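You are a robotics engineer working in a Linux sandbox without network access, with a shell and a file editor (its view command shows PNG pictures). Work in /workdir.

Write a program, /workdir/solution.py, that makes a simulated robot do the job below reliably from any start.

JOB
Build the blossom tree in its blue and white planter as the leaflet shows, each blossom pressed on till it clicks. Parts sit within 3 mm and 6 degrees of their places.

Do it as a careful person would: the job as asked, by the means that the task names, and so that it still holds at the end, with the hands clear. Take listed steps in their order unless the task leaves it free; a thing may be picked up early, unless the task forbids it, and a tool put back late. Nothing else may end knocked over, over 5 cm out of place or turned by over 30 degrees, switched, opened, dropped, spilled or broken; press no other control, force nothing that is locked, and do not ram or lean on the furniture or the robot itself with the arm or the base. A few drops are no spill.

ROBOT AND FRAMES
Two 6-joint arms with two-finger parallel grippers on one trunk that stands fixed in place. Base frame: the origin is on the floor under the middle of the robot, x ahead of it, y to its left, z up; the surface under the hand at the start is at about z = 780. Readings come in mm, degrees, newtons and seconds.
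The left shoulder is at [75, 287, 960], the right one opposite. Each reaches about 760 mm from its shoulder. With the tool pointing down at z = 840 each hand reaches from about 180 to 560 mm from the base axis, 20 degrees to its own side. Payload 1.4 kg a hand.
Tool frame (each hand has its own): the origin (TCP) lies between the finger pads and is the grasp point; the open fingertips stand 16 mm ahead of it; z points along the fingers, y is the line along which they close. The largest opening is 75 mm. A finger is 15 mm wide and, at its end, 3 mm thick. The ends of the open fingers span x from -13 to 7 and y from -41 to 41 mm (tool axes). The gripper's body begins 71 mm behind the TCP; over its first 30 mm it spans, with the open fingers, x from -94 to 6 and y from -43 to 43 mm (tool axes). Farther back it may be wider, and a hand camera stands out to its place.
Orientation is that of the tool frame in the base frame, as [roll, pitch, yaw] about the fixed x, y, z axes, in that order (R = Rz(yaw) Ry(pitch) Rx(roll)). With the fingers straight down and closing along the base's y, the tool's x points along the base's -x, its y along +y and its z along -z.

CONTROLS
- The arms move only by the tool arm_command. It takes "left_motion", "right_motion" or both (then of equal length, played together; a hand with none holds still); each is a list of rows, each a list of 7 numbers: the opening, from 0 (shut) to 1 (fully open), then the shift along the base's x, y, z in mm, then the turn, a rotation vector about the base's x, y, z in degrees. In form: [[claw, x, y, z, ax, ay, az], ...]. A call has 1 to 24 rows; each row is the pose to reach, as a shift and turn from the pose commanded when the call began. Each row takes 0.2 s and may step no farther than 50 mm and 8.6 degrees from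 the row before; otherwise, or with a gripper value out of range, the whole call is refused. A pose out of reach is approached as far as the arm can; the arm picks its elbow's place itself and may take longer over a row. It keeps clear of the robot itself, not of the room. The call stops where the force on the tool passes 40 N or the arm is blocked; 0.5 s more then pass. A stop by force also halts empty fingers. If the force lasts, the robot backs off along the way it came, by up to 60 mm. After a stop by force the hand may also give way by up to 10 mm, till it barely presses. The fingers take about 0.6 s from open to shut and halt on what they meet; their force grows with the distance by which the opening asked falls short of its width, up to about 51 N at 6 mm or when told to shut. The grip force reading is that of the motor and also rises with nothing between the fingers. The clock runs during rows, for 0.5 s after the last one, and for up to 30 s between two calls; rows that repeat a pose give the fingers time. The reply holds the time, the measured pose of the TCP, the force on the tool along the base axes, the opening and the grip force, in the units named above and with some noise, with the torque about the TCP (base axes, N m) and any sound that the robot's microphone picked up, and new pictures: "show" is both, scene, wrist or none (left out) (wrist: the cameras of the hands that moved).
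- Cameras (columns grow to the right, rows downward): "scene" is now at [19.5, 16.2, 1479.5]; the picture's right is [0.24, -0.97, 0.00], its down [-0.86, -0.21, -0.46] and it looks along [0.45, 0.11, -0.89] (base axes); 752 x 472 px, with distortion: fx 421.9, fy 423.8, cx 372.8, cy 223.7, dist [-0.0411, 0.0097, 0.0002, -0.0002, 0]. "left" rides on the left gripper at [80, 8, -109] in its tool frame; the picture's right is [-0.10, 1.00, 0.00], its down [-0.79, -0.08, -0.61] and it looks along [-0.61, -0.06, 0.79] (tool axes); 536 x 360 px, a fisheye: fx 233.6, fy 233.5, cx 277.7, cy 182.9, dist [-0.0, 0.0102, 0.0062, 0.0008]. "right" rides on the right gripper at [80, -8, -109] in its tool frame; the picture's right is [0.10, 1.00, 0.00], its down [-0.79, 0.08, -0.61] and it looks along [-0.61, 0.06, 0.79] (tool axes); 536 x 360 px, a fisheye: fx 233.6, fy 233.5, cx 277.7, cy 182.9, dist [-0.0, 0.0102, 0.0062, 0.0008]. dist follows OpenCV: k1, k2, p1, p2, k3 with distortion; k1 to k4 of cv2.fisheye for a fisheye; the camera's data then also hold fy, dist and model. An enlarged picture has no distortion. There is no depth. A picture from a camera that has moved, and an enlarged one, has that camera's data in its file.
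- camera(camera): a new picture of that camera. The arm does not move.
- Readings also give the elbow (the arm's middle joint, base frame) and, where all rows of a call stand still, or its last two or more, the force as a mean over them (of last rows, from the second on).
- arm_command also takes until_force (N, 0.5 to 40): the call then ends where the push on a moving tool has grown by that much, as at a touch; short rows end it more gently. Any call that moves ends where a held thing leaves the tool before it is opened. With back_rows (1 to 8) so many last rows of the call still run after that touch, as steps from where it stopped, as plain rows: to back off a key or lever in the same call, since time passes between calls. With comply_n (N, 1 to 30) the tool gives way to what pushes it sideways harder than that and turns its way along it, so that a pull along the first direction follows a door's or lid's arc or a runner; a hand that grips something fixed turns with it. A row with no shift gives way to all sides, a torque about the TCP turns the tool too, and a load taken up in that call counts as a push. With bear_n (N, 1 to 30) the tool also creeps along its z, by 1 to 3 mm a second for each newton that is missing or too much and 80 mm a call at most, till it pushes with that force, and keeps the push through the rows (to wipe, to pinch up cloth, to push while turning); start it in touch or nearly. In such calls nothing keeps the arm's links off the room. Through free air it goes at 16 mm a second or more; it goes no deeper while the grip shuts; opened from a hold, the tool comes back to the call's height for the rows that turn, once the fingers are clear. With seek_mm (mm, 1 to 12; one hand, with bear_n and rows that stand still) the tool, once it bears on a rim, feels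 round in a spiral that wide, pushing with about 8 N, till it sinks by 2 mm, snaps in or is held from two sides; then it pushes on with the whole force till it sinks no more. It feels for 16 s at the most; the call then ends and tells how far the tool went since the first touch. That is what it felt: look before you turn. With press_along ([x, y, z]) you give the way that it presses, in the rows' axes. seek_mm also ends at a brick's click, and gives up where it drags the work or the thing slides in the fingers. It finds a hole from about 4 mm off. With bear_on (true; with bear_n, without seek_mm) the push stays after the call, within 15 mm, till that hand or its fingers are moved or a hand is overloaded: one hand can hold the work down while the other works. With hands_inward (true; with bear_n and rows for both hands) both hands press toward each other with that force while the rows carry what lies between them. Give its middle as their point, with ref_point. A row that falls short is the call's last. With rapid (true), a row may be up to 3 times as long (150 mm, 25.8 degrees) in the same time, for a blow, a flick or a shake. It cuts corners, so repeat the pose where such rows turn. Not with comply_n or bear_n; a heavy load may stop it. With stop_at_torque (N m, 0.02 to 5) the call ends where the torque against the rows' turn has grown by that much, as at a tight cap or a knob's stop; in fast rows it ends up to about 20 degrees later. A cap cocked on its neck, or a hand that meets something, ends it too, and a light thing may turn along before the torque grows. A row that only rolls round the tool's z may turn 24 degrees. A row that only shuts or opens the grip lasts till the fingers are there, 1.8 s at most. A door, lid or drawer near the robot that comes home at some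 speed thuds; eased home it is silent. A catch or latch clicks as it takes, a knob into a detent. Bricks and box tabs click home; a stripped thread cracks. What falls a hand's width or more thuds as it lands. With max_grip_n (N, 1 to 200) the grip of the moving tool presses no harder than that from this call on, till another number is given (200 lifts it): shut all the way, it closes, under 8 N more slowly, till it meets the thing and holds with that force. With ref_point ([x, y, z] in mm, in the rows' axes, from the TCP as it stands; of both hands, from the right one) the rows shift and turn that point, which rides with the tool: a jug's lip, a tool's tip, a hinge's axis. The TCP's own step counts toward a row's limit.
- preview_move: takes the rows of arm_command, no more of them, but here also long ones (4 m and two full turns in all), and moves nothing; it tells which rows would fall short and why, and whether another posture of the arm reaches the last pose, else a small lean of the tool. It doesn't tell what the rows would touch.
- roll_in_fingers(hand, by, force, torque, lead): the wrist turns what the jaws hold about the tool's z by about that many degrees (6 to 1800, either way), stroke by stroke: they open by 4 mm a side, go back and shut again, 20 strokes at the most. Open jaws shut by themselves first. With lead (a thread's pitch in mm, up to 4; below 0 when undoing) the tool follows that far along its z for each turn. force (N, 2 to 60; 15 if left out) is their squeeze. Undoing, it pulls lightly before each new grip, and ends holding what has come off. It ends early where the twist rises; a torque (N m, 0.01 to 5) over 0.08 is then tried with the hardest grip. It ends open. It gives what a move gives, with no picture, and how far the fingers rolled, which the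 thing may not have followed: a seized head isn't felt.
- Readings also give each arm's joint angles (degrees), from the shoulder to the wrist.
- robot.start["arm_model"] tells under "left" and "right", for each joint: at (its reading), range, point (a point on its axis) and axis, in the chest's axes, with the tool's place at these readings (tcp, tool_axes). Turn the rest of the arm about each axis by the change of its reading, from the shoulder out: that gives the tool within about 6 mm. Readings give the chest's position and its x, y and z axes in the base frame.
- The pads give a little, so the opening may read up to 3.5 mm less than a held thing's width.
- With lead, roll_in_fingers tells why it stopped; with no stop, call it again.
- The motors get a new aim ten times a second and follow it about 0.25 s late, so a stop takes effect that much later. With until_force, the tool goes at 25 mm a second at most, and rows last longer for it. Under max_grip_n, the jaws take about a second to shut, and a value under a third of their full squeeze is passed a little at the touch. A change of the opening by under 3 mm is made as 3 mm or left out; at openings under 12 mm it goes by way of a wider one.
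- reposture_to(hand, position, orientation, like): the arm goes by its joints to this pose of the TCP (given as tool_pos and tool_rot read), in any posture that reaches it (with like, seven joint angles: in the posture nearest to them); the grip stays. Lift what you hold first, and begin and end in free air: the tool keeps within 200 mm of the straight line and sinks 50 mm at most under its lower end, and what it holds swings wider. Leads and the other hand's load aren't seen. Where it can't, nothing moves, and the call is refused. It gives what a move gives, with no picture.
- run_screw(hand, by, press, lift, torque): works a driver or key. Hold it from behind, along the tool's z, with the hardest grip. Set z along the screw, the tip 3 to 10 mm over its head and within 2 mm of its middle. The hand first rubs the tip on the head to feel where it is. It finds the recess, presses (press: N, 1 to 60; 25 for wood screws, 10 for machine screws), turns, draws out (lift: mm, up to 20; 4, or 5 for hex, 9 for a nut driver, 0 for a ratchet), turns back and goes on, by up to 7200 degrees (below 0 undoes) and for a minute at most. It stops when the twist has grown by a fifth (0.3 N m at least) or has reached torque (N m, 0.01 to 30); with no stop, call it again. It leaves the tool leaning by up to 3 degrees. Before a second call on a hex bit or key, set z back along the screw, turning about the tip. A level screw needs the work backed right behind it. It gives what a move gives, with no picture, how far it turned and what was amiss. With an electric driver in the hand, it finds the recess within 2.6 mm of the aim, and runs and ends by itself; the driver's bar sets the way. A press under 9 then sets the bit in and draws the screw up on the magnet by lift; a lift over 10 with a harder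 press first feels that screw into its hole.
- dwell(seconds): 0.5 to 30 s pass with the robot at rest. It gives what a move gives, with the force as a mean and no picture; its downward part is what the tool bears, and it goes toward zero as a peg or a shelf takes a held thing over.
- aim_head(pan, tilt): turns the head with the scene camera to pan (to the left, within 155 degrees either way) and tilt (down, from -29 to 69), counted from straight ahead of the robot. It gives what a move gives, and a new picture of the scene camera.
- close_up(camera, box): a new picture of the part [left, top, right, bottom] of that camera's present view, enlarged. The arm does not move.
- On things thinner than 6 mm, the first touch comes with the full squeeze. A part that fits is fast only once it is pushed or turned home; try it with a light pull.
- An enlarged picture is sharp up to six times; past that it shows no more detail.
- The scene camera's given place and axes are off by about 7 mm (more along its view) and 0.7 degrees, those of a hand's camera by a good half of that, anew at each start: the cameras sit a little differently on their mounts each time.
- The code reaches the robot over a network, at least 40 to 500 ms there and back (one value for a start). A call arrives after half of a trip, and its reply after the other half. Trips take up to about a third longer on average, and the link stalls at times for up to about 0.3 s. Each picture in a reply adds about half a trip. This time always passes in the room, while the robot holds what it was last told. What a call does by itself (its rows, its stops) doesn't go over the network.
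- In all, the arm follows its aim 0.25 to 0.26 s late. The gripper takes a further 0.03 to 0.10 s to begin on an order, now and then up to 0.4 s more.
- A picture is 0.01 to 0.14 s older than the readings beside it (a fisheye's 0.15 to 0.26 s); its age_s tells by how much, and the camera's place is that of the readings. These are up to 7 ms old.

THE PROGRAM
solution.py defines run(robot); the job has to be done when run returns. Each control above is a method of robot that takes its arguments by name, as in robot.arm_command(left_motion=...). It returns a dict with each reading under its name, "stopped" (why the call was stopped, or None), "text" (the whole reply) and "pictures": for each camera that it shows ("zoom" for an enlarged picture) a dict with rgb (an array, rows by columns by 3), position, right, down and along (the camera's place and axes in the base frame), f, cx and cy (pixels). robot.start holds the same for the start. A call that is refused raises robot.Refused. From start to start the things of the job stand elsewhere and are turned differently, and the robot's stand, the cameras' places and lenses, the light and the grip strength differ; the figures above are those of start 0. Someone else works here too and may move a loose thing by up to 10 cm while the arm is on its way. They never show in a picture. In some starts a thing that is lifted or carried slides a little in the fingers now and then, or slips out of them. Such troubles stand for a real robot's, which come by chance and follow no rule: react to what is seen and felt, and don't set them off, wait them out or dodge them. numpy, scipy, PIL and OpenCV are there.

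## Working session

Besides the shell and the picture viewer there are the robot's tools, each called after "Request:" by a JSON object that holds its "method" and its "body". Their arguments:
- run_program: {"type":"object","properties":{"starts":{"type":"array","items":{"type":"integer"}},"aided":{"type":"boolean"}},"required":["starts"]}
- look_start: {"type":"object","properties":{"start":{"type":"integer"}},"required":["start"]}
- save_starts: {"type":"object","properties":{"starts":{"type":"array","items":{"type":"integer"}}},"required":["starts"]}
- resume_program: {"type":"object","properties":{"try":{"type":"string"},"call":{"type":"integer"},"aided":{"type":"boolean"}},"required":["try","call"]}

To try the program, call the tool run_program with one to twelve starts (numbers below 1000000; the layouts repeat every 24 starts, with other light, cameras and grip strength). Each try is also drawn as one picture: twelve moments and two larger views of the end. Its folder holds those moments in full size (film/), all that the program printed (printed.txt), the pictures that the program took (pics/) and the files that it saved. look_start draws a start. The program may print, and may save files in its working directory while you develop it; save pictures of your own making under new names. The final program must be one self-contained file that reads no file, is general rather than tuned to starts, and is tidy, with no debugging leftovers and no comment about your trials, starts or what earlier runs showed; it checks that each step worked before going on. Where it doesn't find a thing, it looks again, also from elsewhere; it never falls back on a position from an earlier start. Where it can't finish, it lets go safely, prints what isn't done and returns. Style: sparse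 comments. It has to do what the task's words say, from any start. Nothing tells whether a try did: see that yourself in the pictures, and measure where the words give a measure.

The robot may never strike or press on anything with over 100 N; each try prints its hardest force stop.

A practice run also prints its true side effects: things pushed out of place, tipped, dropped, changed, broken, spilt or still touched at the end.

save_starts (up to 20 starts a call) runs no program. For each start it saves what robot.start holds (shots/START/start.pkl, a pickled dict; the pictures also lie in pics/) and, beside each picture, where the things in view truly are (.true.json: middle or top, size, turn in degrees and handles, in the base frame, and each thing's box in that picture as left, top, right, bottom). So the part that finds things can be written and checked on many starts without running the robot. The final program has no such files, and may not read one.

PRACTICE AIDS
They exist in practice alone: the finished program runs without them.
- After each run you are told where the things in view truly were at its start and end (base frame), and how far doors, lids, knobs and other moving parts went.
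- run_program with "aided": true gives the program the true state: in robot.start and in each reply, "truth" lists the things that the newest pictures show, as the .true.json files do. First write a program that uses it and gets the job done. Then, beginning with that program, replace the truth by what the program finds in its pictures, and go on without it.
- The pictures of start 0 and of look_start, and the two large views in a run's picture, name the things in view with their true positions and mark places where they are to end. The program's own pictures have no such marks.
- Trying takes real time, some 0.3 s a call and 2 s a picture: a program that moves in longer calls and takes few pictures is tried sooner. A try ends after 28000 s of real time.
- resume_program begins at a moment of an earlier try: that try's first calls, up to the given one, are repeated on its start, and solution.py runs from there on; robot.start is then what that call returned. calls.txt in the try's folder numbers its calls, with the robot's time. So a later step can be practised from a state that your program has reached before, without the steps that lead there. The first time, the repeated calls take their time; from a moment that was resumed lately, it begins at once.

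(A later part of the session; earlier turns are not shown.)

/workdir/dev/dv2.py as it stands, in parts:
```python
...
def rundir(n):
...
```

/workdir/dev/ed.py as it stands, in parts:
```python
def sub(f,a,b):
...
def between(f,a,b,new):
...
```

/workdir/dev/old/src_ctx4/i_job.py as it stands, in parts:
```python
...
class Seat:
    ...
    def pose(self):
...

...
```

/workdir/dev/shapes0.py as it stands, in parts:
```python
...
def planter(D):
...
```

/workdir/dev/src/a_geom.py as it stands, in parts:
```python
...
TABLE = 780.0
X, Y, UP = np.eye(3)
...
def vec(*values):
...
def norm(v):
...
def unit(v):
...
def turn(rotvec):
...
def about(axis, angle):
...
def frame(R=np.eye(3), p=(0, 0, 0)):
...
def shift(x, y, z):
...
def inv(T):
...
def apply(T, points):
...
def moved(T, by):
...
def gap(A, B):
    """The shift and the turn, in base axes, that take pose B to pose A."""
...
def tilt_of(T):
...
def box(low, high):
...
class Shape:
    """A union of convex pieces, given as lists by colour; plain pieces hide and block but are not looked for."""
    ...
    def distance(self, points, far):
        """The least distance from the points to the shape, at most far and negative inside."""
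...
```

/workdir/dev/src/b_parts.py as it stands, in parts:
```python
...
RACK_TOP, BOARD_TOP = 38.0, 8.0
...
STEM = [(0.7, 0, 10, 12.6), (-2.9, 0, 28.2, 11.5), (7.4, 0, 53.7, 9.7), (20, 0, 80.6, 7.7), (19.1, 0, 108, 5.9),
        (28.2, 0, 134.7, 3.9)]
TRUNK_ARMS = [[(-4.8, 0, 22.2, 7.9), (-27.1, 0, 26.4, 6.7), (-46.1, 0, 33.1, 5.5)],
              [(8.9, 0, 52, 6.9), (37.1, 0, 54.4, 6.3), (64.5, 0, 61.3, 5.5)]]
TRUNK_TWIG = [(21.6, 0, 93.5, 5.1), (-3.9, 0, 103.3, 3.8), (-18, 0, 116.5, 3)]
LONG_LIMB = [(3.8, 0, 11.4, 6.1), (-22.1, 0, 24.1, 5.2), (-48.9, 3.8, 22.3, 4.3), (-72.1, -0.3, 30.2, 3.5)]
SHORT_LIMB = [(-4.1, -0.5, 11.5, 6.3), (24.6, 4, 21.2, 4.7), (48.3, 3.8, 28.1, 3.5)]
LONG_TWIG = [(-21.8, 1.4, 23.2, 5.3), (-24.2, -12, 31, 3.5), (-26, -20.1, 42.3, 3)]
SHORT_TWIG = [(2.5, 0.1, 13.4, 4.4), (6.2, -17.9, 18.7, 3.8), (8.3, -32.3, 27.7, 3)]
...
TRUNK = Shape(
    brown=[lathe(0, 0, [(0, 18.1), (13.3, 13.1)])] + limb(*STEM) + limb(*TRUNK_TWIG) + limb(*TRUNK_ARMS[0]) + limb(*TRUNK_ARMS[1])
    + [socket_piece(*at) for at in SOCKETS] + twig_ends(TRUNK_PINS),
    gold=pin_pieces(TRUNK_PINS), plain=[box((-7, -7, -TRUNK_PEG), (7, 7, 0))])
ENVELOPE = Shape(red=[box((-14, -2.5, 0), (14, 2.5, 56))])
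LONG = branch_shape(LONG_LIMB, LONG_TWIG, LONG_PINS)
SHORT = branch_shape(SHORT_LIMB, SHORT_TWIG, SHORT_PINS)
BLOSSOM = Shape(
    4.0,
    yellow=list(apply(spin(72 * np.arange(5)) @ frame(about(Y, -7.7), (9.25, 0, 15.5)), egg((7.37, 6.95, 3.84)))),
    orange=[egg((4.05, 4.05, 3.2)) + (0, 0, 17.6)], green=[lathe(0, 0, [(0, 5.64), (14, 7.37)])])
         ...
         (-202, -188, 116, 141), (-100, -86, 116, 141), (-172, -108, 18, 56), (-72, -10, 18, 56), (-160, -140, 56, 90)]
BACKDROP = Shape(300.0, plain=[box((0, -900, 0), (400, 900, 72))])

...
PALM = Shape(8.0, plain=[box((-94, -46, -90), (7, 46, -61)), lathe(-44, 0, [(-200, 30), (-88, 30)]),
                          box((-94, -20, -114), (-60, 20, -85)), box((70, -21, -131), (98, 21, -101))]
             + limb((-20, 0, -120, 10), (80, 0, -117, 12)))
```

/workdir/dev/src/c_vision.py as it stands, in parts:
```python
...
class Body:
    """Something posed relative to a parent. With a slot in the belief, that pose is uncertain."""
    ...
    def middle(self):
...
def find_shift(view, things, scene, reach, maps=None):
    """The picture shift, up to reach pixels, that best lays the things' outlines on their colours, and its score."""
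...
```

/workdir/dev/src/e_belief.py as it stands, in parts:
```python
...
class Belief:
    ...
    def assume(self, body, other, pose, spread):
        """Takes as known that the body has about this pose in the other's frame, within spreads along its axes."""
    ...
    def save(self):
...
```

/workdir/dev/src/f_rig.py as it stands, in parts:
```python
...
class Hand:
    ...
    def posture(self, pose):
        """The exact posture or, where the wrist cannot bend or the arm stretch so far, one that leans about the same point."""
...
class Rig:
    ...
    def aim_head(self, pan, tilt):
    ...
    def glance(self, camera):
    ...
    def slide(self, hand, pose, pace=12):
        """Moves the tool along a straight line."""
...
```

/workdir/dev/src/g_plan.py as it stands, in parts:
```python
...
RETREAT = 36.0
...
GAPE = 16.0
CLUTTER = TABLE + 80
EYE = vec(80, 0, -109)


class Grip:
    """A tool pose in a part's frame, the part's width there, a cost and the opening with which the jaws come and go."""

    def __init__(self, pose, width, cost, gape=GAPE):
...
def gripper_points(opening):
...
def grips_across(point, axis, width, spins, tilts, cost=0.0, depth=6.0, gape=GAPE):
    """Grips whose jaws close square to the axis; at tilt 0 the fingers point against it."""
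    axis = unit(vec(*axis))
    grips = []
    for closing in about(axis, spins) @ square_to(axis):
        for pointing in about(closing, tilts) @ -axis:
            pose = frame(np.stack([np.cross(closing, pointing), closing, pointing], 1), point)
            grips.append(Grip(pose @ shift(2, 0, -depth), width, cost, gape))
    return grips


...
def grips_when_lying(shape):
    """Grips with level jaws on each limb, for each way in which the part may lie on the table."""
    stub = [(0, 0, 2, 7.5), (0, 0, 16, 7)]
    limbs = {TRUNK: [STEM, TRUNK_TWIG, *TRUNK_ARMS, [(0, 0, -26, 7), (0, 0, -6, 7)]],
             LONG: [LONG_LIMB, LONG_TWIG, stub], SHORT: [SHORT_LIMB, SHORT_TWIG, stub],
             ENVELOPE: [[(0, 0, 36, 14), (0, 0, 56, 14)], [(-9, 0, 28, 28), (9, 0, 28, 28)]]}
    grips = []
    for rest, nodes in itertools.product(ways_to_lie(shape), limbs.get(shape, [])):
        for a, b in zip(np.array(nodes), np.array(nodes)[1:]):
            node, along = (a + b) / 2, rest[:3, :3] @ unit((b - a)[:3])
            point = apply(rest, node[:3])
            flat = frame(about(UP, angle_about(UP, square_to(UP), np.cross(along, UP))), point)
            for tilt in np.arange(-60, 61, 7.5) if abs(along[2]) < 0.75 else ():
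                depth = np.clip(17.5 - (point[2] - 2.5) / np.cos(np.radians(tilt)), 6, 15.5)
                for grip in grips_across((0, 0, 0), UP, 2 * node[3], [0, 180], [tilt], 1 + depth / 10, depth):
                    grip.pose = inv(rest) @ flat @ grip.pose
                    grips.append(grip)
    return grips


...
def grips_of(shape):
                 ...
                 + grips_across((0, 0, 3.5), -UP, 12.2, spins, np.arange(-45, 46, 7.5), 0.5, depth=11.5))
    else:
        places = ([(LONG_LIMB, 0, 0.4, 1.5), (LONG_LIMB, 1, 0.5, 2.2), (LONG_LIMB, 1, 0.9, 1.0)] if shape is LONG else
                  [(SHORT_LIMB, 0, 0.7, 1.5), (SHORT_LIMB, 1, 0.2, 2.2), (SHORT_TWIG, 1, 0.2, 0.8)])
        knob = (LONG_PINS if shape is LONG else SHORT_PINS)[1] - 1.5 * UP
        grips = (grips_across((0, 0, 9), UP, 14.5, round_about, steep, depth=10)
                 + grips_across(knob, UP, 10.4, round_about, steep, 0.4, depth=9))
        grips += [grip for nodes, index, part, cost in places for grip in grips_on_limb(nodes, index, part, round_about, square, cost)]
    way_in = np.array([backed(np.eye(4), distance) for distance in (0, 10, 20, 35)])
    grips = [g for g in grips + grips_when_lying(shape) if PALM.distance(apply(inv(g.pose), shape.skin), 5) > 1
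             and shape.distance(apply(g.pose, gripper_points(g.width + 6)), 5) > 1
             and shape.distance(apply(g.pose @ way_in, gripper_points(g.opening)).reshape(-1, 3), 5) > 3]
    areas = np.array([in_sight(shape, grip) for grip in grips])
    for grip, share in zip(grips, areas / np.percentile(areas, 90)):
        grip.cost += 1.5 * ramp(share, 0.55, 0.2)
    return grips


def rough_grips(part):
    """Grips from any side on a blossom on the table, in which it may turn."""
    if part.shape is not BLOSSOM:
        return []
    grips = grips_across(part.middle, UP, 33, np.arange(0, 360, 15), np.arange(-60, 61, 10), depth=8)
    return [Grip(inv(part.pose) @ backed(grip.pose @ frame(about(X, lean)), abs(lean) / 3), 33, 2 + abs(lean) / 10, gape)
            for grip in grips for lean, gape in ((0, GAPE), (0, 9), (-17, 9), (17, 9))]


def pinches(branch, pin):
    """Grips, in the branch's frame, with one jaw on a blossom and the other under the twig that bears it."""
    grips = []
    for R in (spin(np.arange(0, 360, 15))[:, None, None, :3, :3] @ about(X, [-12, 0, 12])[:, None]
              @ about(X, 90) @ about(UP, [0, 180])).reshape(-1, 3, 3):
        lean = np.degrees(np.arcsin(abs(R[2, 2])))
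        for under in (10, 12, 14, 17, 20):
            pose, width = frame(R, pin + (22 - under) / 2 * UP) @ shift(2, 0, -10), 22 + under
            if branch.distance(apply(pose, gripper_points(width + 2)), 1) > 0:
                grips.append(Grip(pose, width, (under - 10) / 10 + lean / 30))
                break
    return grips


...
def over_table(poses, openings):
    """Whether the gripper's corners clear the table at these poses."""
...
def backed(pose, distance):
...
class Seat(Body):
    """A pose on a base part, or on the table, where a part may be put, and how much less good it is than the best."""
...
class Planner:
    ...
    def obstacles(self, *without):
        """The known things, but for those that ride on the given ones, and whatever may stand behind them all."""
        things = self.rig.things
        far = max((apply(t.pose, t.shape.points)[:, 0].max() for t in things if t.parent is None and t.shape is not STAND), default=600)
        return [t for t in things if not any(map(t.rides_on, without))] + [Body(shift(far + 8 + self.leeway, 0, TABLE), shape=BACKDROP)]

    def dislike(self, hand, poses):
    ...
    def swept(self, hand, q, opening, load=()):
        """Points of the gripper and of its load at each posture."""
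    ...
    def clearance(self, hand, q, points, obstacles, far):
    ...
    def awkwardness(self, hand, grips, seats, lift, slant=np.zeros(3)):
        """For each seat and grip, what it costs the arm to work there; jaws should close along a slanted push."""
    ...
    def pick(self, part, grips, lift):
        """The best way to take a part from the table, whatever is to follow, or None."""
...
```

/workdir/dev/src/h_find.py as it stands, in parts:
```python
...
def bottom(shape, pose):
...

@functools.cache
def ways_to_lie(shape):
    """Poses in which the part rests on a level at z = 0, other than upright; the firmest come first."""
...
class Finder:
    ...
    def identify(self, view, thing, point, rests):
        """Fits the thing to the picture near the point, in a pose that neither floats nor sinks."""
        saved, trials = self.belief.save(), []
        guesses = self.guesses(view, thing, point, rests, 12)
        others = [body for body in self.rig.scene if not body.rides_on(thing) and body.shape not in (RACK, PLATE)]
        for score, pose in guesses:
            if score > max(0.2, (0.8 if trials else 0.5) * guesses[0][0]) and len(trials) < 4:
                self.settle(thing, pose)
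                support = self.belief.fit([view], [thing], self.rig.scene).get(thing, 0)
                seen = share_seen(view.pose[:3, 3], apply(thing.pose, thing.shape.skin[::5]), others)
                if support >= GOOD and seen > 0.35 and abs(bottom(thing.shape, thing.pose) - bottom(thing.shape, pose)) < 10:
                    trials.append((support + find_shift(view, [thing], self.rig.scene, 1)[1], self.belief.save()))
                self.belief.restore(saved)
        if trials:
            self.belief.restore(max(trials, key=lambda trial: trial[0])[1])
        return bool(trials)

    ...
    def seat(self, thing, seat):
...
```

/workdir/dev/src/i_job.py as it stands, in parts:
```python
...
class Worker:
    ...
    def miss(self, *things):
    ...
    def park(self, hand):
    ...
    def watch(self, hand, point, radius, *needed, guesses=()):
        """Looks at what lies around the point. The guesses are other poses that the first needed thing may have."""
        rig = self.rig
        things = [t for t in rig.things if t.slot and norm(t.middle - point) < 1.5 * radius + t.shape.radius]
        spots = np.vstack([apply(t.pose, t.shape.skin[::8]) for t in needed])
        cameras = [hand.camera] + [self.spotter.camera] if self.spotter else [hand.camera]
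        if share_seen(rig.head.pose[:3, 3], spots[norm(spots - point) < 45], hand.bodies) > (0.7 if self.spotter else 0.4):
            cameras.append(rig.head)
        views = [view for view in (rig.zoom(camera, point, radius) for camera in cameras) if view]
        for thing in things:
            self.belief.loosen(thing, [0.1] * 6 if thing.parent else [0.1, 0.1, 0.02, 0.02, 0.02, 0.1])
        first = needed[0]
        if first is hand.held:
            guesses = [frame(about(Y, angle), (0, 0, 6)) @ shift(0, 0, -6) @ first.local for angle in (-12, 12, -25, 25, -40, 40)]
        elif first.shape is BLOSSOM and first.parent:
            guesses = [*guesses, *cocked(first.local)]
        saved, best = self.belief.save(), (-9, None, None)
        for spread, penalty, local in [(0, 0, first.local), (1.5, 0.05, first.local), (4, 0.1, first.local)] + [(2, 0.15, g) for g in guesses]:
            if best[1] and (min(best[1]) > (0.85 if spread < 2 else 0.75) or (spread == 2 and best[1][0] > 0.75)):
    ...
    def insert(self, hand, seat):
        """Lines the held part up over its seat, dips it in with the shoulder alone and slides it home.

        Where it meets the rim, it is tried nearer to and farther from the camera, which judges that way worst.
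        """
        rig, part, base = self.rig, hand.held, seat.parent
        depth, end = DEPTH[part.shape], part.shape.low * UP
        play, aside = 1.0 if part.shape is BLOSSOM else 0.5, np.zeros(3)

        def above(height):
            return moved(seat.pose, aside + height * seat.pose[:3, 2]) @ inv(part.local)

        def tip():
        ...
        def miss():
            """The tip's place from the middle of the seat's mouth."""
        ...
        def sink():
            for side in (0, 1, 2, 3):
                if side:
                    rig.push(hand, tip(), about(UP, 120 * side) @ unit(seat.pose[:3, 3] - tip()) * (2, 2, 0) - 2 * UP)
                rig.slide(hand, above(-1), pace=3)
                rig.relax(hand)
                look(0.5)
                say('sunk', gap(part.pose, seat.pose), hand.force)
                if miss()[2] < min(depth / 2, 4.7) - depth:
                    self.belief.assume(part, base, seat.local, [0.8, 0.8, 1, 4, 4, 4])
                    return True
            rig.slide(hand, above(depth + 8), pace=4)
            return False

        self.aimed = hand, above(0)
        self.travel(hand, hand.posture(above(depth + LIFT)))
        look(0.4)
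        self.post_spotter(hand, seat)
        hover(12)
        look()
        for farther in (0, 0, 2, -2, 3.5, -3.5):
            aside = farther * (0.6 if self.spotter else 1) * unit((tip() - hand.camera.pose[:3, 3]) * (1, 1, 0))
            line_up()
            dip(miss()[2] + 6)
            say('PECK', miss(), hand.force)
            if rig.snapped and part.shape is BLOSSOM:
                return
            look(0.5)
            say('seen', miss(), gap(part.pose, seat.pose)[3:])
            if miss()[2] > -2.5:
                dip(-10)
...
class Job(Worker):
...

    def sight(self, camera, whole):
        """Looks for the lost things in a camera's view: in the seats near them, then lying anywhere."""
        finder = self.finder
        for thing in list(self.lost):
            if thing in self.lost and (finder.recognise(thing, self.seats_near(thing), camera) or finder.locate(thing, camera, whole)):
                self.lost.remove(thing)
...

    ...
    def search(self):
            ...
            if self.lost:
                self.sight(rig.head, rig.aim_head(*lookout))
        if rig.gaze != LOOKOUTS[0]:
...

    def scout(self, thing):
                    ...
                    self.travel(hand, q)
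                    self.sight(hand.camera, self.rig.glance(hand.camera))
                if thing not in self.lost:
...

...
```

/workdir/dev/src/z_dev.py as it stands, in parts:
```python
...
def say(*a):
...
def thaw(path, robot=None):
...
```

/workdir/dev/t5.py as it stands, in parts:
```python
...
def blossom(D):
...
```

```bash
cd /workdir/dev; cat src/c_vision*
```

```text
# ---------------------------------------------------------------- pictures

class Body:
    """Something posed relative to a parent. With a slot in the belief, that pose is uncertain."""

    def __init__(self, local=np.eye(4), parent=None, shape=None, name=''):
        self.local, self.parent, self.shape, self.name = local, parent, shape, name
        self.slot = self.rest = None

    @property
    def pose(self):
        return self.local if self.parent is None else self.parent.pose @ self.local

    @property
    def middle(self):
        return apply(self.pose, self.shape.middle)

    @property
    def root(self):
        """The lowest part of the stack that this one is built on."""
        return self if self.parent is None or self.parent.shape is None else self.parent.root

    def rides_on(self, other):
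        return self is other or (self.parent is not None and self.parent.rides_on(other))

    def twists(self, point):
        """Shift of the point (mm) and turn (radians), in base axes, for each error term."""
        pose = self.pose
        axes = np.radians(pose[:3, :3].T)
        return np.block([[pose[:3, :3], np.cross(axes, point - pose[:3, 3]).T], [np.zeros((3, 3)), axes.T]])

    def correct(self, error):
        self.local = self.local @ frame(turn(error[3:]), error[:3])


def camera_pose(picture):
    axes = np.array([picture['right'], picture['down'], picture['along']], float).T
    return frame(turn(turn_of(axes)), picture['position'])


class View(Body):
    """A picture that rides on a camera; its axes are right, down and along."""

    def __init__(self, picture, camera, camera_as_read):
        super().__init__(inv(camera_as_read) @ camera_pose(picture), camera)
        self.rgb = np.asarray(picture['rgb'], np.float32)
        self.f = vec(picture['f'], picture.get('fy', picture['f']))
        self.centre = vec(picture['cx'], picture['cy'])
        self.fisheye = picture.get('model') == 'fisheye'
        self.dist = picture.get('dist')
        self.size = vec(self.rgb.shape[1], self.rgb.shape[0])

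    def stretch(self, xy):
        k, r2 = self.dist, np.minimum(dot(xy, xy), 3)[..., None]
        if self.fisheye:
            return 1 + r2 * (k[0] + r2 * (k[1] + r2 * (k[2] + r2 * k[3])))
        return 1 if k is None else 1 + r2 * (k[0] + r2 * (k[1] + r2 * k[4]))

    def pixels(self, local):
        if self.fisheye:
            xy = unit(local[..., :2]) * np.arctan2(norm(local[..., :2]), local[..., 2])[..., None]
        else:
            xy = local[..., :2] / np.maximum(local[..., 2:], 1.0)
        return xy * self.stretch(xy) * self.f + self.centre

    def project(self, points):
        return self.pixels(apply(inv(self.pose), points))

    def slopes(self, points):
        """Change of each point's pixel for a mm along each base axis."""
        points = np.asarray(points)[..., None, :]
        return (self.project(points + 0.1 * np.eye(3)) - self.project(points)) * 10

    def scale(self, point):
        """Pixels per mm at the point."""
        return self.f[0] / norm(point - self.pose[:3, 3])

    def rays(self, uv):
        seen = xy = (np.asarray(uv, float) - self.centre) / self.f
        for _ in range(0 if self.dist is None else 6):
            xy = seen / self.stretch(xy)
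        r = norm(xy)[..., None]
        local = np.concatenate([unit(xy) * np.sin(r), np.cos(r)] if self.fisheye else [xy, np.ones_like(r)], -1)
        return unit(local) @ self.pose[:3, :3].T

    def on_level(self, uv, z):
        rays, eye = self.rays(uv), self.pose[:3, 3]
        return eye + rays * (z - eye[2]) / np.minimum(rays[..., 2:], -1e-3)

    def inside(self, uv, margin=0):
        return ((uv >= margin) & (uv <= self.size - 1 - margin)).all(-1)

    def sample(self, uv):
        uv = uv.astype(np.float32)
        return cv2.remap(self.rgb, uv[..., 0], uv[..., 1], cv2.INTER_LINEAR, borderMode=cv2.BORDER_REPLICATE)


def unhidden(eye, points, scene):
    """Which of the points nothing of the scene hides from the eye."""
    free = np.ones(len(points), bool)
    for other in scene:
        back = inv(other.pose)
        t = other.shape.hits(apply(back, eye), unit(points - eye) @ back[:3, :3].T)
        free &= t.min(1) > norm(points - eye) - 1.5
    return free


def share_seen(eye, points, scene):
    return unhidden(eye, points, scene).sum() / max(len(points), 1)


def likeness(rgb, colour):
    """How much each pixel looks like the colour, from 0 to 1."""
    r, g, b = (rgb[..., i] + 3 for i in range(3))
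    rg, gb = (r - g) / (r + g), (g - b) / (g + b)
    if colour == 'blue':
        return ramp((b - r) / (b + r), 0.08, 0.22) * ramp(-gb, 0.03, 0.10)
    if colour == 'green':
        return ramp(-rg, 0.04, 0.13) * ramp(gb, 0.10, 0.22)
    if colour == 'red':
        return ramp(rg, 0.28, 0.42)
    if colour == 'yellow':
        return ramp(gb, 0.42, 0.58) * ramp(rg, -0.03, 0.02) * ramp(rg, 0.34, 0.26)
    if colour == 'orange':
        return ramp(rg, 0.22, 0.32) * ramp(gb, 0.2, 0.35)
    if colour == 'gold':
        return ramp(gb, 0.30, 0.48) * ramp(rg, -0.03, 0.03)
    if colour == 'brown':
        return ramp(rg - gb, -0.09, -0.02) * ramp(rg, 0.04, 0.09) * ramp(rg, 0.36, 0.28) * ramp(g, 125, 90)
    if colour == 'black':
        return ramp(g, 125, 85) * ramp(np.abs(rg), 0.17, 0.11) * ramp(np.abs(gb), 0.24, 0.16)
    if colour == 'white':
        return ramp(b, 50, 150) * ramp(np.abs(rg), 0.13, 0.08) * ramp(np.abs(gb), 0.18, 0.11)
    return ramp(np.abs(rg), 0.11, 0.06) * ramp(np.abs(gb), 0.19, 0.12)


def outline(view, thing, scene, spacing=6):
    """The thing's visible colour borders: points in its frame, pixels, outward normals and colours."""
    shape = thing.shape
    local = apply(inv(view.pose) @ thing.pose, shape.points)
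    flat = view.pixels(local)
    found = [np.zeros((0, 4))]
    for i, colour in enumerate(shape.colours):
        span = slice(shape.first[i], shape.first[i + 1])
        if colour == 'plain' or local[span, 2].min() < 15:
            continue
        a = cv2.convexHull((local[span, :2] / local[span, 2:]).astype(np.float32), returnPoints=False)[:, 0] + span.start
        b = np.roll(a, -1)
        ends = np.r_[0, np.cumsum(norm(flat[b] - flat[a]))]
        at = np.arange(spacing / 2, ends[-1], max(spacing, ends[-1] / 150))
        side = np.searchsorted(ends, at) - 1
        found.append(np.c_[a[side], b[side], (at - ends[side]) / np.diff(ends)[side], np.full(len(at), i)])
    found = np.vstack(found)
    a, b, piece = found[:, [0, 1, 3]].T.astype(int)
    part = found[:, 2:3]
    point = local[a] * (1 - part) + local[b] * part
    uv = view.pixels(point)
    normal = unit(view.pixels(point + 0.1 * unit(local[b] - local[a])) - uv) @ np.array([[0, -1], [1, 0]])
    colours = shape.colours[piece]
    keep = np.nonzero(view.inside(uv, 4))[0]
    rays, eye = view.rays(uv + 1.5 * normal), view.pose[:3, 3]
    for other in [thing] + [o for o in scene if o is not thing]:
        back = inv(other.pose)
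        t = other.shape.hits(apply(back, eye), rays[keep] @ back[:3, :3].T)
        alike = (colours[keep][:, None] == other.shape.colours) | (other is thing and 'black' in colours)
        keep = keep[~((t < norm(point[keep])[:, None] - 1.5) | (alike & np.isfinite(t))).any(1)]
    own = shape.points[a] * (1 - part) + shape.points[b] * part
    return own[keep], uv[keep], normal[keep], colours[keep]


class Edges:
    """Candidate picture edges across the outline of one thing in one view, within reach (mm) of it."""

    def __init__(self, view, thing, scene, reach):
        self.view, self.thing = view, thing
        self.scale = view.scale(thing.middle)
        self.points, self.uv, self.normal, colours = outline(view, thing, scene, np.clip(2 * self.scale, 3, 6))
        self.count = len(self.uv)
        if not self.count:
            return
        reach = int(np.clip(reach * self.scale, 3, 30))
        t = np.arange(-reach - 4, reach + 5)
        line = self.uv[:, None] + t[:, None] * self.normal[:, None]
        side = self.normal[:, None, ::-1] * [1.5, -1.5]
        rgb = (view.sample(line - side) + view.sample(line) + view.sample(line + side)) / 3
        like = np.zeros(rgb.shape[:2], np.float32)
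        for colour in set(colours):
            like[colours == colour] = likeness(rgb[colours == colour], colour)
        step = norm(rgb[:, 2:] - rgb[:, :-2])
        before, here, after = step[:, 2:-4], step[:, 3:-3], step[:, 4:-2]
        inner = (like[:, :-8] + like[:, 1:-7] + like[:, 2:-6]) / 3
        outer = (like[:, 6:-2] + like[:, 7:-1] + like[:, 8:]) / 3
        peak = (here >= before) & (here > after)
        self.score = peak * ramp(here, 4, 30) ** 0.5 * np.clip(inner - outer + 0.25 * inner * ramp(here, 25, 70), 0, 1)
        self.offset = t[4:-4] + np.clip((after - before) / np.maximum(2 * (2 * here - before - after), 1e-6), -0.5, 0.5)

    def match(self, width):
        """Pixels from each outline point to its best edge within about width (mm), and that edge's weight."""
        now = dot(self.view.project(apply(self.thing.pose, self.points)) - self.uv, self.normal)
        miss = self.offset - now[:, None]
        weight = self.score / (1 + (miss / max(1.0, width * self.scale)) ** 2) ** 2
        best = weight.argmax(1)[:, None]
        return np.take_along_axis(miss, best, 1)[:, 0], np.take_along_axis(weight, best, 1)[:, 0]

    def support(self):
        """The share of the outline that the picture bears out."""
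        return float(np.mean(self.match(0.7)[1] > 0.15))

    def evidence(self, width):
        """Information matrix and vector for the thing's twist about its middle, capped by the model's accuracy."""
        miss, weight = self.match(width)
        points = apply(self.thing.pose, self.points)
        slope = rotate(self.view.slopes(points), self.normal)
        rows = np.c_[slope, np.cross(points - self.thing.middle, slope)]
        weighted = rows.T * weight / max(0.6, width * self.scale / 2) ** 2
        floor = np.diag(np.repeat([1, 1 / self.thing.shape.radius], 3) * self.thing.shape.accuracy) ** 2
        cap = np.linalg.inv(np.eye(6) + weighted @ rows @ floor)
        return cap @ weighted @ rows, cap @ weighted @ miss


def find_shift(view, things, scene, reach, maps=None):
    """The picture shift, up to reach pixels, that best lays the things' outlines on their colours, and its score."""
    step = max(1, int(round(min(reach / 24, 1.2 * view.scale(things[0].middle)))))
    n = int(reach / step) + 1
    maps = {} if maps is None else maps
    total, count = np.zeros((2 * n + 1, 2 * n + 1), np.float32), 0
    for thing in things:
        _, uv, normal, colours = outline(view, thing, scene, max(3, 3 * step))
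        for colour in set(colours):
            if (colour, step, n) not in maps:
                small = cv2.resize(view.rgb, None, fx=1 / step, fy=1 / step, interpolation=cv2.INTER_AREA)
                like = cv2.GaussianBlur(likeness(small, colour), (0, 0), 1.0)
                maps[colour, step, n] = cv2.copyMakeBorder(like, *[n + 4] * 4, cv2.BORDER_REPLICATE)
            for sign in (1, -1):
                at = (uv[colours == colour] + 0.5) / step - 0.5 - sign * 1.5 * normal[colours == colour]
                for u, v in np.round(at).astype(int) + 4:
                    total += sign * maps[colour, step, n][v:v + 2 * n + 1, u:u + 2 * n + 1]
        count += len(uv)
    v, u = np.mgrid[-n:n + 1, -n:n + 1]
    total = total / max(count, 10) * (1 - 0.15 * (u ** 2 + v ** 2) / n ** 2)
    best = np.unravel_index(total.argmax(), total.shape)
    return vec(u[best], v[best]) * step, float(total[best])
```

```bash
cd /workdir/dev; cat q10.py; awk -F'[][]' '($2>=162 && $2<=274)' ../runs/037_start34/dev.txt | grep -E "PECK|seen|sunk|insight|spotter|left|width" | cut -c1-120; python3 q10.py 37:34 162 274 | tail -30
```

```text
from dv2 import *
L=log_of(sys.argv[1]); a,b=map(int,sys.argv[2:4]); last=None
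for e in L:
    T=e.get('truth')
    if not T or not a<=e['n']<=b: continue
    T=T['things'] if isinstance(T,dict) else T
    d={t['name']:t for t in T}
    if 'lucky envelope' in d and 'planter' in d:
        t,p=d['lucky envelope'],d['planter']
        loc=about(UP,-p['yaw'])@(np.array(t['centre'])-np.array(p['centre'])*(1,1,0))-SLOT
        s=(loc.round(1).tolist(),round(wrap(t['yaw']-p['yaw'])),t['tilt'])
        if s!=last: print(e['n'],s)
        last=s
[162] left [ 0.23  0.24 -0.09 -0.67  0.16  0.22]
[162] PLAN envelope left 1.6 28 [ 0.   -2.78 57.79] [ 0.    0.09 -1.  ] goal
[171] width 27.5 28
[181] head insight 0.02
[183] spotter [ 15.48   7.05 130.02  -1.42  33.86 -83.58] 0.7
[195] PECK [-0.26 -0.98 -1.48] [-1.2 -0.2  1. ]
[197] seen [-0.38 -0.21 -2.63] [ 0.65  1.11 -2.02]
[201] sunk [-0.68  0.57 13.62 -0.37 -0.72  0.67] [ 0.6 -0.5  0.3]
[206] sunk [-0.64  0.66 13.36 -0.37 -0.78 -0.93] [ 1.5 -0.8  0.5]
[211] sunk [-0.47  0.65 13.08 -0.03 -0.73 -0.32] [-0.3  1.4 -1.5]
[216] sunk [-0.36  0.54 13.04 -0.05 -0.75 -0.44] [ 2.7 -1.1  1.4]
[226] PECK [-0.67 -1.02 -5.03] [-1.4  0.6 -0.7]
[228] seen [-0.31  0.05 -4.78] [ 0.52  1.07 -1.66]
[232] sunk [ 0.66  0.85  7.27 -0.26 -0.42 -1.68] [ 1.1 -0.3  0.3]
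[237] sunk [ 0.74  0.69  7.31 -0.15 -0.56  0.43] [ 2.9 -0.3  1.4]
[242] sunk [ 0.67  0.82  6.83  0.04 -0.69  0.39] [ 1.9 -0.1 -0.6]
[247] sunk [ 2.03  1.38  5.4   0.23 -0.52 -5.73] [-0.1 -0.5  0.4]
[263] PECK [-1.07 -2.24 -5.16] [-3.6  2.  -0.6]
[265] seen [-1.71 -1.62 -3.34] [0.82 0.17 5.54]
[269] sunk [ 0.02  0.97  0.57 -0.28  0.33  0.12] [ 2.  -1.2  0.1]
[274] left [ 1.19 -0.92 -0.32 -1.63  0.09 -4.53]
[274] PLAN long branch left 1.3 10.4 [-19.98 -18.39  53.29] [-0.48 -0.13 -0.87] goal
175 ([129.5, -15.1, 878.0], 175, 1)
179 ([0.1, -2.0, 880.0], -180, 1)
183 ([0.0, -3.0, 880.0], -180, 1)
184 ([-1.0, -2.9, 873.0], -180, 1)
187 ([0.3, 1.0, 863.0], -180, 1)
190 ([-0.7, 1.1, 869.0], -174, 0)
191 ([0.2, -0.0, 865.0], -174, 1)
192 ([-0.8, 0.1, 868.0], -174, 1)
195 ([-0.6, 2.1, 862.0], -174, 2)
198 ([0.4, 3.0, 862.0], -172, 1)
203 ([0.4, 3.0, 862.0], -173, 1)
217 ([-1.6, 2.1, 874.0], -172, 0)
220 ([-1.7, 1.1, 868.0], -175, 1)
223 ([-1.8, 0.1, 869.0], -176, 1)
226 ([-0.7, 1.1, 858.0], -176, 2)
229 ([0.4, 2.0, 854.0], -175, 1)
234 ([0.3, 1.0, 854.0], -174, 1)
239 ([0.4, 2.0, 854.0], -174, 1)
244 ([0.3, 1.0, 854.0], -175, 1)
248 ([-1.5, 4.1, 873.0], -170, 1)
251 ([-2.8, 0.2, 869.0], -178, 4)
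254 ([-3.0, -2.8, 863.0], 179, 6)
255 ([-1.9, -1.9, 861.0], 179, 6)
256 ([-3.0, -2.8, 865.0], 179, 6)
257 ([-2.0, -2.9, 864.0], 179, 6)
258 ([-3.0, -2.8, 864.0], 179, 6)
262 ([0.2, -0.0, 865.0], -174, 1)
263 ([1.3, 0.9, 858.0], -174, 1)
266 ([1.2, -0.1, 846.0], -180, 1)
270 ([1.3, 0.9, 846.0], -180, 2)
```

```bash
cd /workdir/dev; cat > e8.py <<'E'
from ed import *
# insertion
sub('i_job.py','''                say('sunk', gap(part.pose, seat.pose), hand.force)
                if miss()[2] < min(depth / 2, 4.7) - depth:
                    self.belief.assume(part, base, seat.local, [0.8, 0.8, 1, 4, 4, 4])
                    return True
            rig.slide(hand, above(depth + 8), pace=4)
            return False
''','''                say('sunk', gap(part.pose, seat.pose), hand.force)
                if miss()[2] > -3 or norm(miss()[:2]) > 4.5:
                    break
                if miss()[2] < min(depth / 2, 4.7) - depth:
                    self.belief.assume(part, base, seat.local, [0.8, 0.8, 1, 4, 4, 4])
                    return True
            rig.slide(hand, moved(hand.pose, (8 - miss()[2]) * UP), pace=4)
            return False
''')
sub('i_job.py','''        for farther in (0, 0, 2, -2, 3.5, -3.5):
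            aside = farther * (0.6 if self.spotter else 1) * unit((tip() - hand.camera.pose[:3, 3]) * (1, 1, 0))
''','''        for distance, angle in ((0, 0), (0, 0), (1.7, 0), (1.7, 180), (1.7, 90), (1.7, 270), (3.3, 0), (3.3, 180)):
            aside = distance * about(UP, angle) @ unit((tip() - hand.camera.pose[:3, 3]) * (1, 1, 0))
''')
sub('i_job.py','''Where it meets the rim, it is tried nearer to and farther from the camera, which judges that way worst.''','''Where it meets the rim, it is tried all around, first along the camera's sight, which is judged worst.''')
# looking from the hand first
sub('i_job.py','''    def sight(self, camera, whole):
        """Looks for the lost things in a camera's view: in the seats near them, then lying anywhere."""
        finder = self.finder
        for thing in list(self.lost):
''','''    def sight(self, camera, whole, things):
        """Looks for lost things in a camera's view: in the seats near them, then lying anywhere."""
        finder = self.finder
        for thing in list(things):
''')
sub('i_job.py','''        rig = self.rig
        for hand in rig.hands:
            self.park(hand)
        for hand in rig.hands:
            if (part := hand.held) in self.lost:''','''        rig = self.rig
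        for hand in rig.hands:
            near = [thing for thing in self.lost if thing in self.blossoms and thing.parent is None
                    and norm(thing.middle - hand.pose[:3, 3]) < 130]
            if near and not hand.held:
                self.sight(hand.camera, rig.glance(hand.camera), near)
            self.park(hand)
        for hand in rig.hands:
            if (part := hand.held) in self.lost:''')
sub('i_job.py','self.sight(rig.head, rig.aim_head(*lookout))','self.sight(rig.head, rig.aim_head(*lookout), self.lost)')
sub('i_job.py','self.sight(hand.camera, self.rig.glance(hand.camera))','self.sight(hand.camera, self.rig.glance(hand.camera), self.lost)')
sub('h_find.py','''                    trials.append((support + find_shift(view, [thing], self.rig.scene, 1)[1], self.belief.save()))''',
'''                    merit = support + find_shift(view, [thing], self.rig.scene, 1)[1] + 0.07 * (tilt_of(pose) < 1)
                    trials.append((merit, self.belief.save()))''')
# board under a tipped blossom
sub('b_parts.py','''BACKDROP = ''','''BOARD_PATCH = Shape(40.0, plain=[box((-45, -45, 0), (45, 45, BOARD_TOP - 2))])
BACKDROP = ''')
sub('g_plan.py','''        """The known things, but for those that ride on the given ones, and whatever may stand behind them all."""''',
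'''        """The known things but for those on the given ones, whatever may stand behind them, and the board under a tipped blossom."""''')
sub('g_plan.py','''        return [t for t in things if not any(map(t.rides_on, without))] + [Body(shift(far + 8 + self.leeway, 0, TABLE), shape=BACKDROP)]
''','''        unseen = [Body(shift(*t.middle[:2], TABLE), shape=BOARD_PATCH) for t in things if t.shape is BLOSSOM and t.parent is None
                  and tilt_of(t.pose) > 20 and abs(bottom(BLOSSOM, t.pose) - TABLE - BOARD_TOP) < BOARD_TOP / 2]
        unseen.append(Body(shift(far + 8 + self.leeway, 0, TABLE), shape=BACKDROP))
        return [t for t in things if not any(map(t.rides_on, without))] + unseen
''')
# rough grips on any part
sub('g_plan.py','''    stub = [(0, 0, 2, 7.5), (0, 0, 16, 7)]
    limbs = {TRUNK: [STEM, TRUNK_TWIG, *TRUNK_ARMS, [(0, 0, -26, 7), (0, 0, -6, 7)]],
             LONG: [LONG_LIMB, LONG_TWIG, stub], SHORT: [SHORT_LIMB, SHORT_TWIG, stub],
             ENVELOPE: [[(0, 0, 36, 14), (0, 0, 56, 14)], [(-9, 0, 28, 28), (9, 0, 28, 28)]]}
    grips = []
    for rest, nodes in itertools.product(ways_to_lie(shape), limbs.get(shape, [])):''','''    grips = []
    for rest, nodes in itertools.product(ways_to_lie(shape), LIMBS.get(shape, [])):''')
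sub('g_plan.py','''EYE = vec(80, 0, -109)
''','''EYE = vec(80, 0, -109)
STUB = [(0, 0, 2, 7.5), (0, 0, 16, 7)]
LIMBS = {TRUNK: [STEM, TRUNK_TWIG, *TRUNK_ARMS, [(0, 0, -26, 7), (0, 0, -6, 7)]],
         LONG: [LONG_LIMB, LONG_TWIG, STUB], SHORT: [SHORT_LIMB, SHORT_TWIG, STUB],
         ENVELOPE: [[(0, 0, 36, 14), (0, 0, 56, 14)], [(-9, 0, 28, 28), (9, 0, 28, 28)]]}
''')
sub('g_plan.py','''    way_in = np.array([backed(np.eye(4), distance) for distance in (0, 10, 20, 35)])
    grips = [g for g in grips + grips_when_lying(shape) if PALM.distance(apply(inv(g.pose), shape.skin), 5) > 1
             and shape.distance(apply(g.pose, gripper_points(g.width + 6)), 5) > 1
             and shape.distance(apply(g.pose @ way_in, gripper_points(g.opening)).reshape(-1, 3), 5) > 3]
''','''    grips = [grip for grip in grips + grips_when_lying(shape)
             if shape.distance(apply(grip.pose, gripper_points(grip.width + 6)), 5) > 1 and comes_clear(shape, grip)]
''')
sub('g_plan.py','''@functools.cache
def grips_of(shape):''','''def comes_clear(shape, grip):
    """Whether the open gripper gets to the grip without touching the part."""
    way_in = np.array([backed(grip.pose, distance) for distance in (0, 10, 20, 35)])
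    return (PALM.distance(apply(inv(grip.pose), shape.skin), 5) > 1
            and shape.distance(apply(way_in, gripper_points(grip.opening)).reshape(-1, 3), 5) > 3)


@functools.cache
def grips_of(shape):''')
between('g_plan.py','def rough_grips(part):','def pinches(','''def rough_grips(part):
    """Grips from any side on a part on the table, in which it may turn."""
    spins = np.arange(0, 360, 15)
    if part.shape is BLOSSOM:
        grips = grips_across(part.middle, UP, 33, spins, np.arange(-60, 61, 10), depth=8)
        return [Grip(inv(part.pose) @ backed(grip.pose @ frame(about(X, lean)), abs(lean) / 3), 33, 2 + abs(lean) / 10, gape)
                for grip in grips for lean, gape in ((0, GAPE), (0, 9), (-17, 9), (17, 9))]
    grips = []
    for nodes in LIMBS.get(part.shape, []):
        for a, b in zip(np.array(nodes), np.array(nodes)[1:]):
            along = part.pose[:3, :3] @ unit((b - a)[:3])
            grips += [grip for node in np.linspace(a, b, 4)[1:]
                      for grip in grips_across(apply(part.pose, node[:3]), UP, 2 * node[3], spins, np.arange(-60, 61, 15), 2, 11)
                      if abs(grip.pose[:3, 1] @ along) < 0.5 and over_table(grip.pose, grip.opening)]
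    grips = [Grip(inv(part.pose) @ grip.pose, grip.width, grip.cost) for grip in grips]
    return [grip for grip in grips if comes_clear(part.shape, grip)]


''')
E
cat ed.py; python3 e8.py; sed -n '/^def rough_grips/,/^def strain/p' src/g_plan.py | tail -22; cat > q18.py <<'E'
from dv2 import *
job,_=thaw(rundir('37:45')+'/C552.pk',robot=object())
P=job.planner; part=job.racked[3]; job.lost=[]
for P.leeway in (0,60):
    t=time.time(); g=rough_grips(part); print(len(g),time.time()-t)
    plan=P.pick(part,grips_of(part.shape)+g,0); print(time.time()-t)
    if plan: print(plan.hand.side,plan.cost,plan.grip.width,(part.pose@plan.grip.pose)[:3])
E
python3 q18.py
```

```text
def sub(f,a,b):
    f='/workdir/dev/src/'+f if '/' not in f else f
    s=open(f).read(); assert s.count(a)==1,(f,s.count(a),a); open(f,'w').write(s.replace(a,b))
def between(f,a,b,new):
    f='/workdir/dev/src/'+f if '/' not in f else f
    s=open(f).read(); i=s.index(a); j=s.index(b,i+1) if b else len(s); open(f,'w').write(s[:i]+new+s[j:])
            grips += [grip for node in np.linspace(a, b, 4)[1:]
                      for grip in grips_across(apply(part.pose, node[:3]), UP, 2 * node[3], spins, np.arange(-60, 61, 15), 2, 11)
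                      if abs(grip.pose[:3, 1] @ along) < 0.5 and over_table(grip.pose, grip.opening)]
    grips = [Grip(inv(part.pose) @ grip.pose, grip.width, grip.cost) for grip in grips]
    return [grip for grip in grips if comes_clear(part.shape, grip)]


def pinches(branch, pin):
    """Grips, in the branch's frame, with one jaw on a blossom and the other under the twig that bears it."""
    grips = []
    for R in (spin(np.arange(0, 360, 15))[:, None, None, :3, :3] @ about(X, [-12, 0, 12])[:, None]
              @ about(X, 90) @ about(UP, [0, 180])).reshape(-1, 3, 3):
        lean = np.degrees(np.arcsin(abs(R[2, 2])))
        for under in (10, 12, 14, 17, 20):
            pose, width = frame(R, pin + (22 - under) / 2 * UP) @ shift(2, 0, -10), 22 + under
            if branch.distance(apply(pose, gripper_points(width + 2)), 1) > 0:
                grips.append(Grip(pose, width, (under - 10) / 10 + lean / 30))
                break
    return grips


def strain(hand, poses, lean=0):
297 1.0717480182647705
3.41228985786438
297 1.0807158946990967
1.7708914279937744
```

```bash
cd /workdir/dev; cat > q18.py <<'E'
from dv2 import *
job,_=thaw(rundir('37:45')+'/C552.pk',robot=object())
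P=job.planner; part=job.racked[3]; job.lost=[]
print(apply(part.pose,np.array(SHORT_LIMB)[:,:3]),apply(part.pose,np.array(SHORT_TWIG)[:,:3]),apply(part.pose,np.array(STUB)[:,:3]))
print(apply(job.planter.pose,box((-77,-52,52),(77,52,52)))[::2])
for P.leeway in (0,60):
    seat=Seat(None,part.pose); grips=rough_grips(part); obs=P.obstacles(part)
    print('backdrop',obs[-1].pose[:3,3])
    for hand in job.rig.hands:
        c=P.awkwardness(hand,grips,[seat],0)[0]
        at=np.array([part.pose@g.pose for g in grips])
        print(hand.side,len(grips),over_table(at,np.array([g.opening for g in grips])).sum(),np.isfinite(c).sum())
        res=[]
        for i in np.nonzero(np.isfinite(c))[0]:
            q=hand.posture(np.array([at[i],backed(at[i],15),backed(at[i],RETREAT)]))
            pts=P.swept(hand,q,grips[i].opening)
            cl=[(round(float(P.clearance(hand,q,pts,[o],14)),1),o.name) for o in obs]
            res.append((min(cl,key=lambda t:t[0]),round(float(c[i]),1),at[i][:3,2].round(2),at[i][:3,1].round(2),at[i][:3,3].round()))
        for r in sorted(res,key=lambda r:-r[0][0])[:4]: print('  ',r)
E
python3 q18.py
```

```text
[[546.24 -84.75 785.07]
 [535.01 -83.38 813.53]
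 [525.16 -86.14 836.  ]] [[ 543.78  -84.96  791.51]
 [ 531.23  -99.3   789.94]
 [ 517.01 -108.55  787.68]] [[554.42 -89.31 789.5 ]
 [541.76 -83.35 788.99]]
[[461.98  76.77 830.94]
 [565.98  77.07 831.46]
 [462.42 -77.22 831.79]
 [566.42 -76.92 832.31]]
backdrop [586.62   0.   780.  ]
left 297 297 25
   ((-2.3, 'planter'), 1.9, array([ 0.71, -0.  , -0.71]), array([0., 1., 0.]), array([516., -86., 842.]))
   ((-4.4, 'trunk'), 3.3, array([ 0.25, -0.43, -0.87]), array([0.87, 0.5 , 0.  ]), array([522., -80., 845.]))
   ((-4.5, 'trunk'), 1.9, array([ 0.71, -0.  , -0.71]), array([0., 1., 0.]), array([519., -85., 835.]))
   ((-4.6, 'trunk'), 2.3, array([ 0.87, -0.  , -0.5 ]), array([0., 1., 0.]), array([515., -86., 840.]))
right 297 297 60
   ((-1.7, 'planter'), 2.1, array([ 0.18, -0.18, -0.97]), array([0.71, 0.71, 0.  ]), array([522., -83., 846.]))
   ((-2.1, 'planter'), 2.2, array([ 0.18, -0.18, -0.97]), array([0.71, 0.71, 0.  ]), array([525., -82., 839.]))
   ((-2.2, 'planter'), 1.4, array([ 0.22, -0.13, -0.97]), array([0.5 , 0.87, 0.  ]), array([524., -83., 839.]))
   ((-2.3, 'planter'), 1.8, array([ 0.71, -0.  , -0.71]), array([0., 1., 0.]), array([516., -86., 842.]))
backdrop [646.62   0.   780.  ]
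left 297 297 25
   ((-2.3, 'planter'), 1.9, array([ 0.71, -0.  , -0.71]), array([0., 1., 0.]), array([516., -86., 842.]))
   ((-4.4, 'trunk'), 3.3, array([ 0.25, -0.43, -0.87]), array([0.87, 0.5 , 0.  ]), array([522., -80., 845.]))
   ((-4.5, 'trunk'), 1.9, array([ 0.71, -0.  , -0.71]), array([0., 1., 0.]), array([519., -85., 835.]))
   ((-4.6, 'trunk'), 2.3, array([ 0.87, -0.  , -0.5 ]), array([0., 1., 0.]), array([515., -86., 840.]))
right 297 297 60
   ((-1.7, 'planter'), 2.1, array([ 0.18, -0.18, -0.97]), array([0.71, 0.71, 0.  ]), array([522., -83., 846.]))
   ((-2.1, 'planter'), 2.2, array([ 0.18, -0.18, -0.97]), array([0.71, 0.71, 0.  ]), array([525., -82., 839.]))
   ((-2.2, 'planter'), 1.4, array([ 0.22, -0.13, -0.97]), array([0.5 , 0.87, 0.  ]), array([524., -83., 839.]))
   ((-2.3, 'planter'), 1.8, array([ 0.71, -0.  , -0.71]), array([0., 1., 0.]), array([516., -86., 842.]))
```

```bash
cd /workdir/dev; cat > e8.py <<'E'
from ed import *
sub('g_plan.py','''    grips = [Grip(inv(part.pose) @ grip.pose, grip.width, grip.cost) for grip in grips]
''','''    grips = [Grip(inv(part.pose) @ grip.pose, grip.width, grip.cost, gape) for grip in grips for gape in (GAPE, 9)]
''')
E
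python3 e8.py; python3 q18.py | tail -11; sed -n '/def distance/,/^$/p' src/a_geom.py
```

```text
backdrop [646.62   0.   780.  ]
left 350 350 27
   ((-2.3, 'planter'), 1.9, array([ 0.71, -0.  , -0.71]), array([0., 1., 0.]), array([516., -86., 842.]))
   ((-4.4, 'trunk'), 3.3, array([ 0.25, -0.43, -0.87]), array([0.87, 0.5 , 0.  ]), array([522., -80., 845.]))
   ((-4.5, 'trunk'), 1.9, array([ 0.71, -0.  , -0.71]), array([0., 1., 0.]), array([519., -85., 835.]))
   ((-4.6, 'trunk'), 2.3, array([ 0.87, -0.  , -0.5 ]), array([0., 1., 0.]), array([515., -86., 840.]))
right 350 350 66
   ((-1.7, 'planter'), 2.1, array([ 0.18, -0.18, -0.97]), array([0.71, 0.71, 0.  ]), array([522., -83., 846.]))
   ((-2.1, 'planter'), 2.2, array([ 0.18, -0.18, -0.97]), array([0.71, 0.71, 0.  ]), array([525., -82., 839.]))
   ((-2.2, 'planter'), 1.4, array([ 0.22, -0.13, -0.97]), array([0.5 , 0.87, 0.  ]), array([524., -83., 839.]))
   ((-2.3, 'planter'), 1.8, array([ 0.71, -0.  , -0.71]), array([0., 1., 0.]), array([516., -86., 842.]))
    def distance(self, points, far):
        """The least distance from the points to the shape, at most far and negative inside."""
        points = points[((points > self.low - far) & (points < self.high + far)).all(1)]
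        for centre, radius, planes in zip(self.centres, self.radii, self.planes):
            near = points[norm(points - centre) < radius + max(far, 0)]
            if len(near):
                far = min(far, (near @ planes[:, :3].T + planes[:, 3]).max(1).min())
        return far
```

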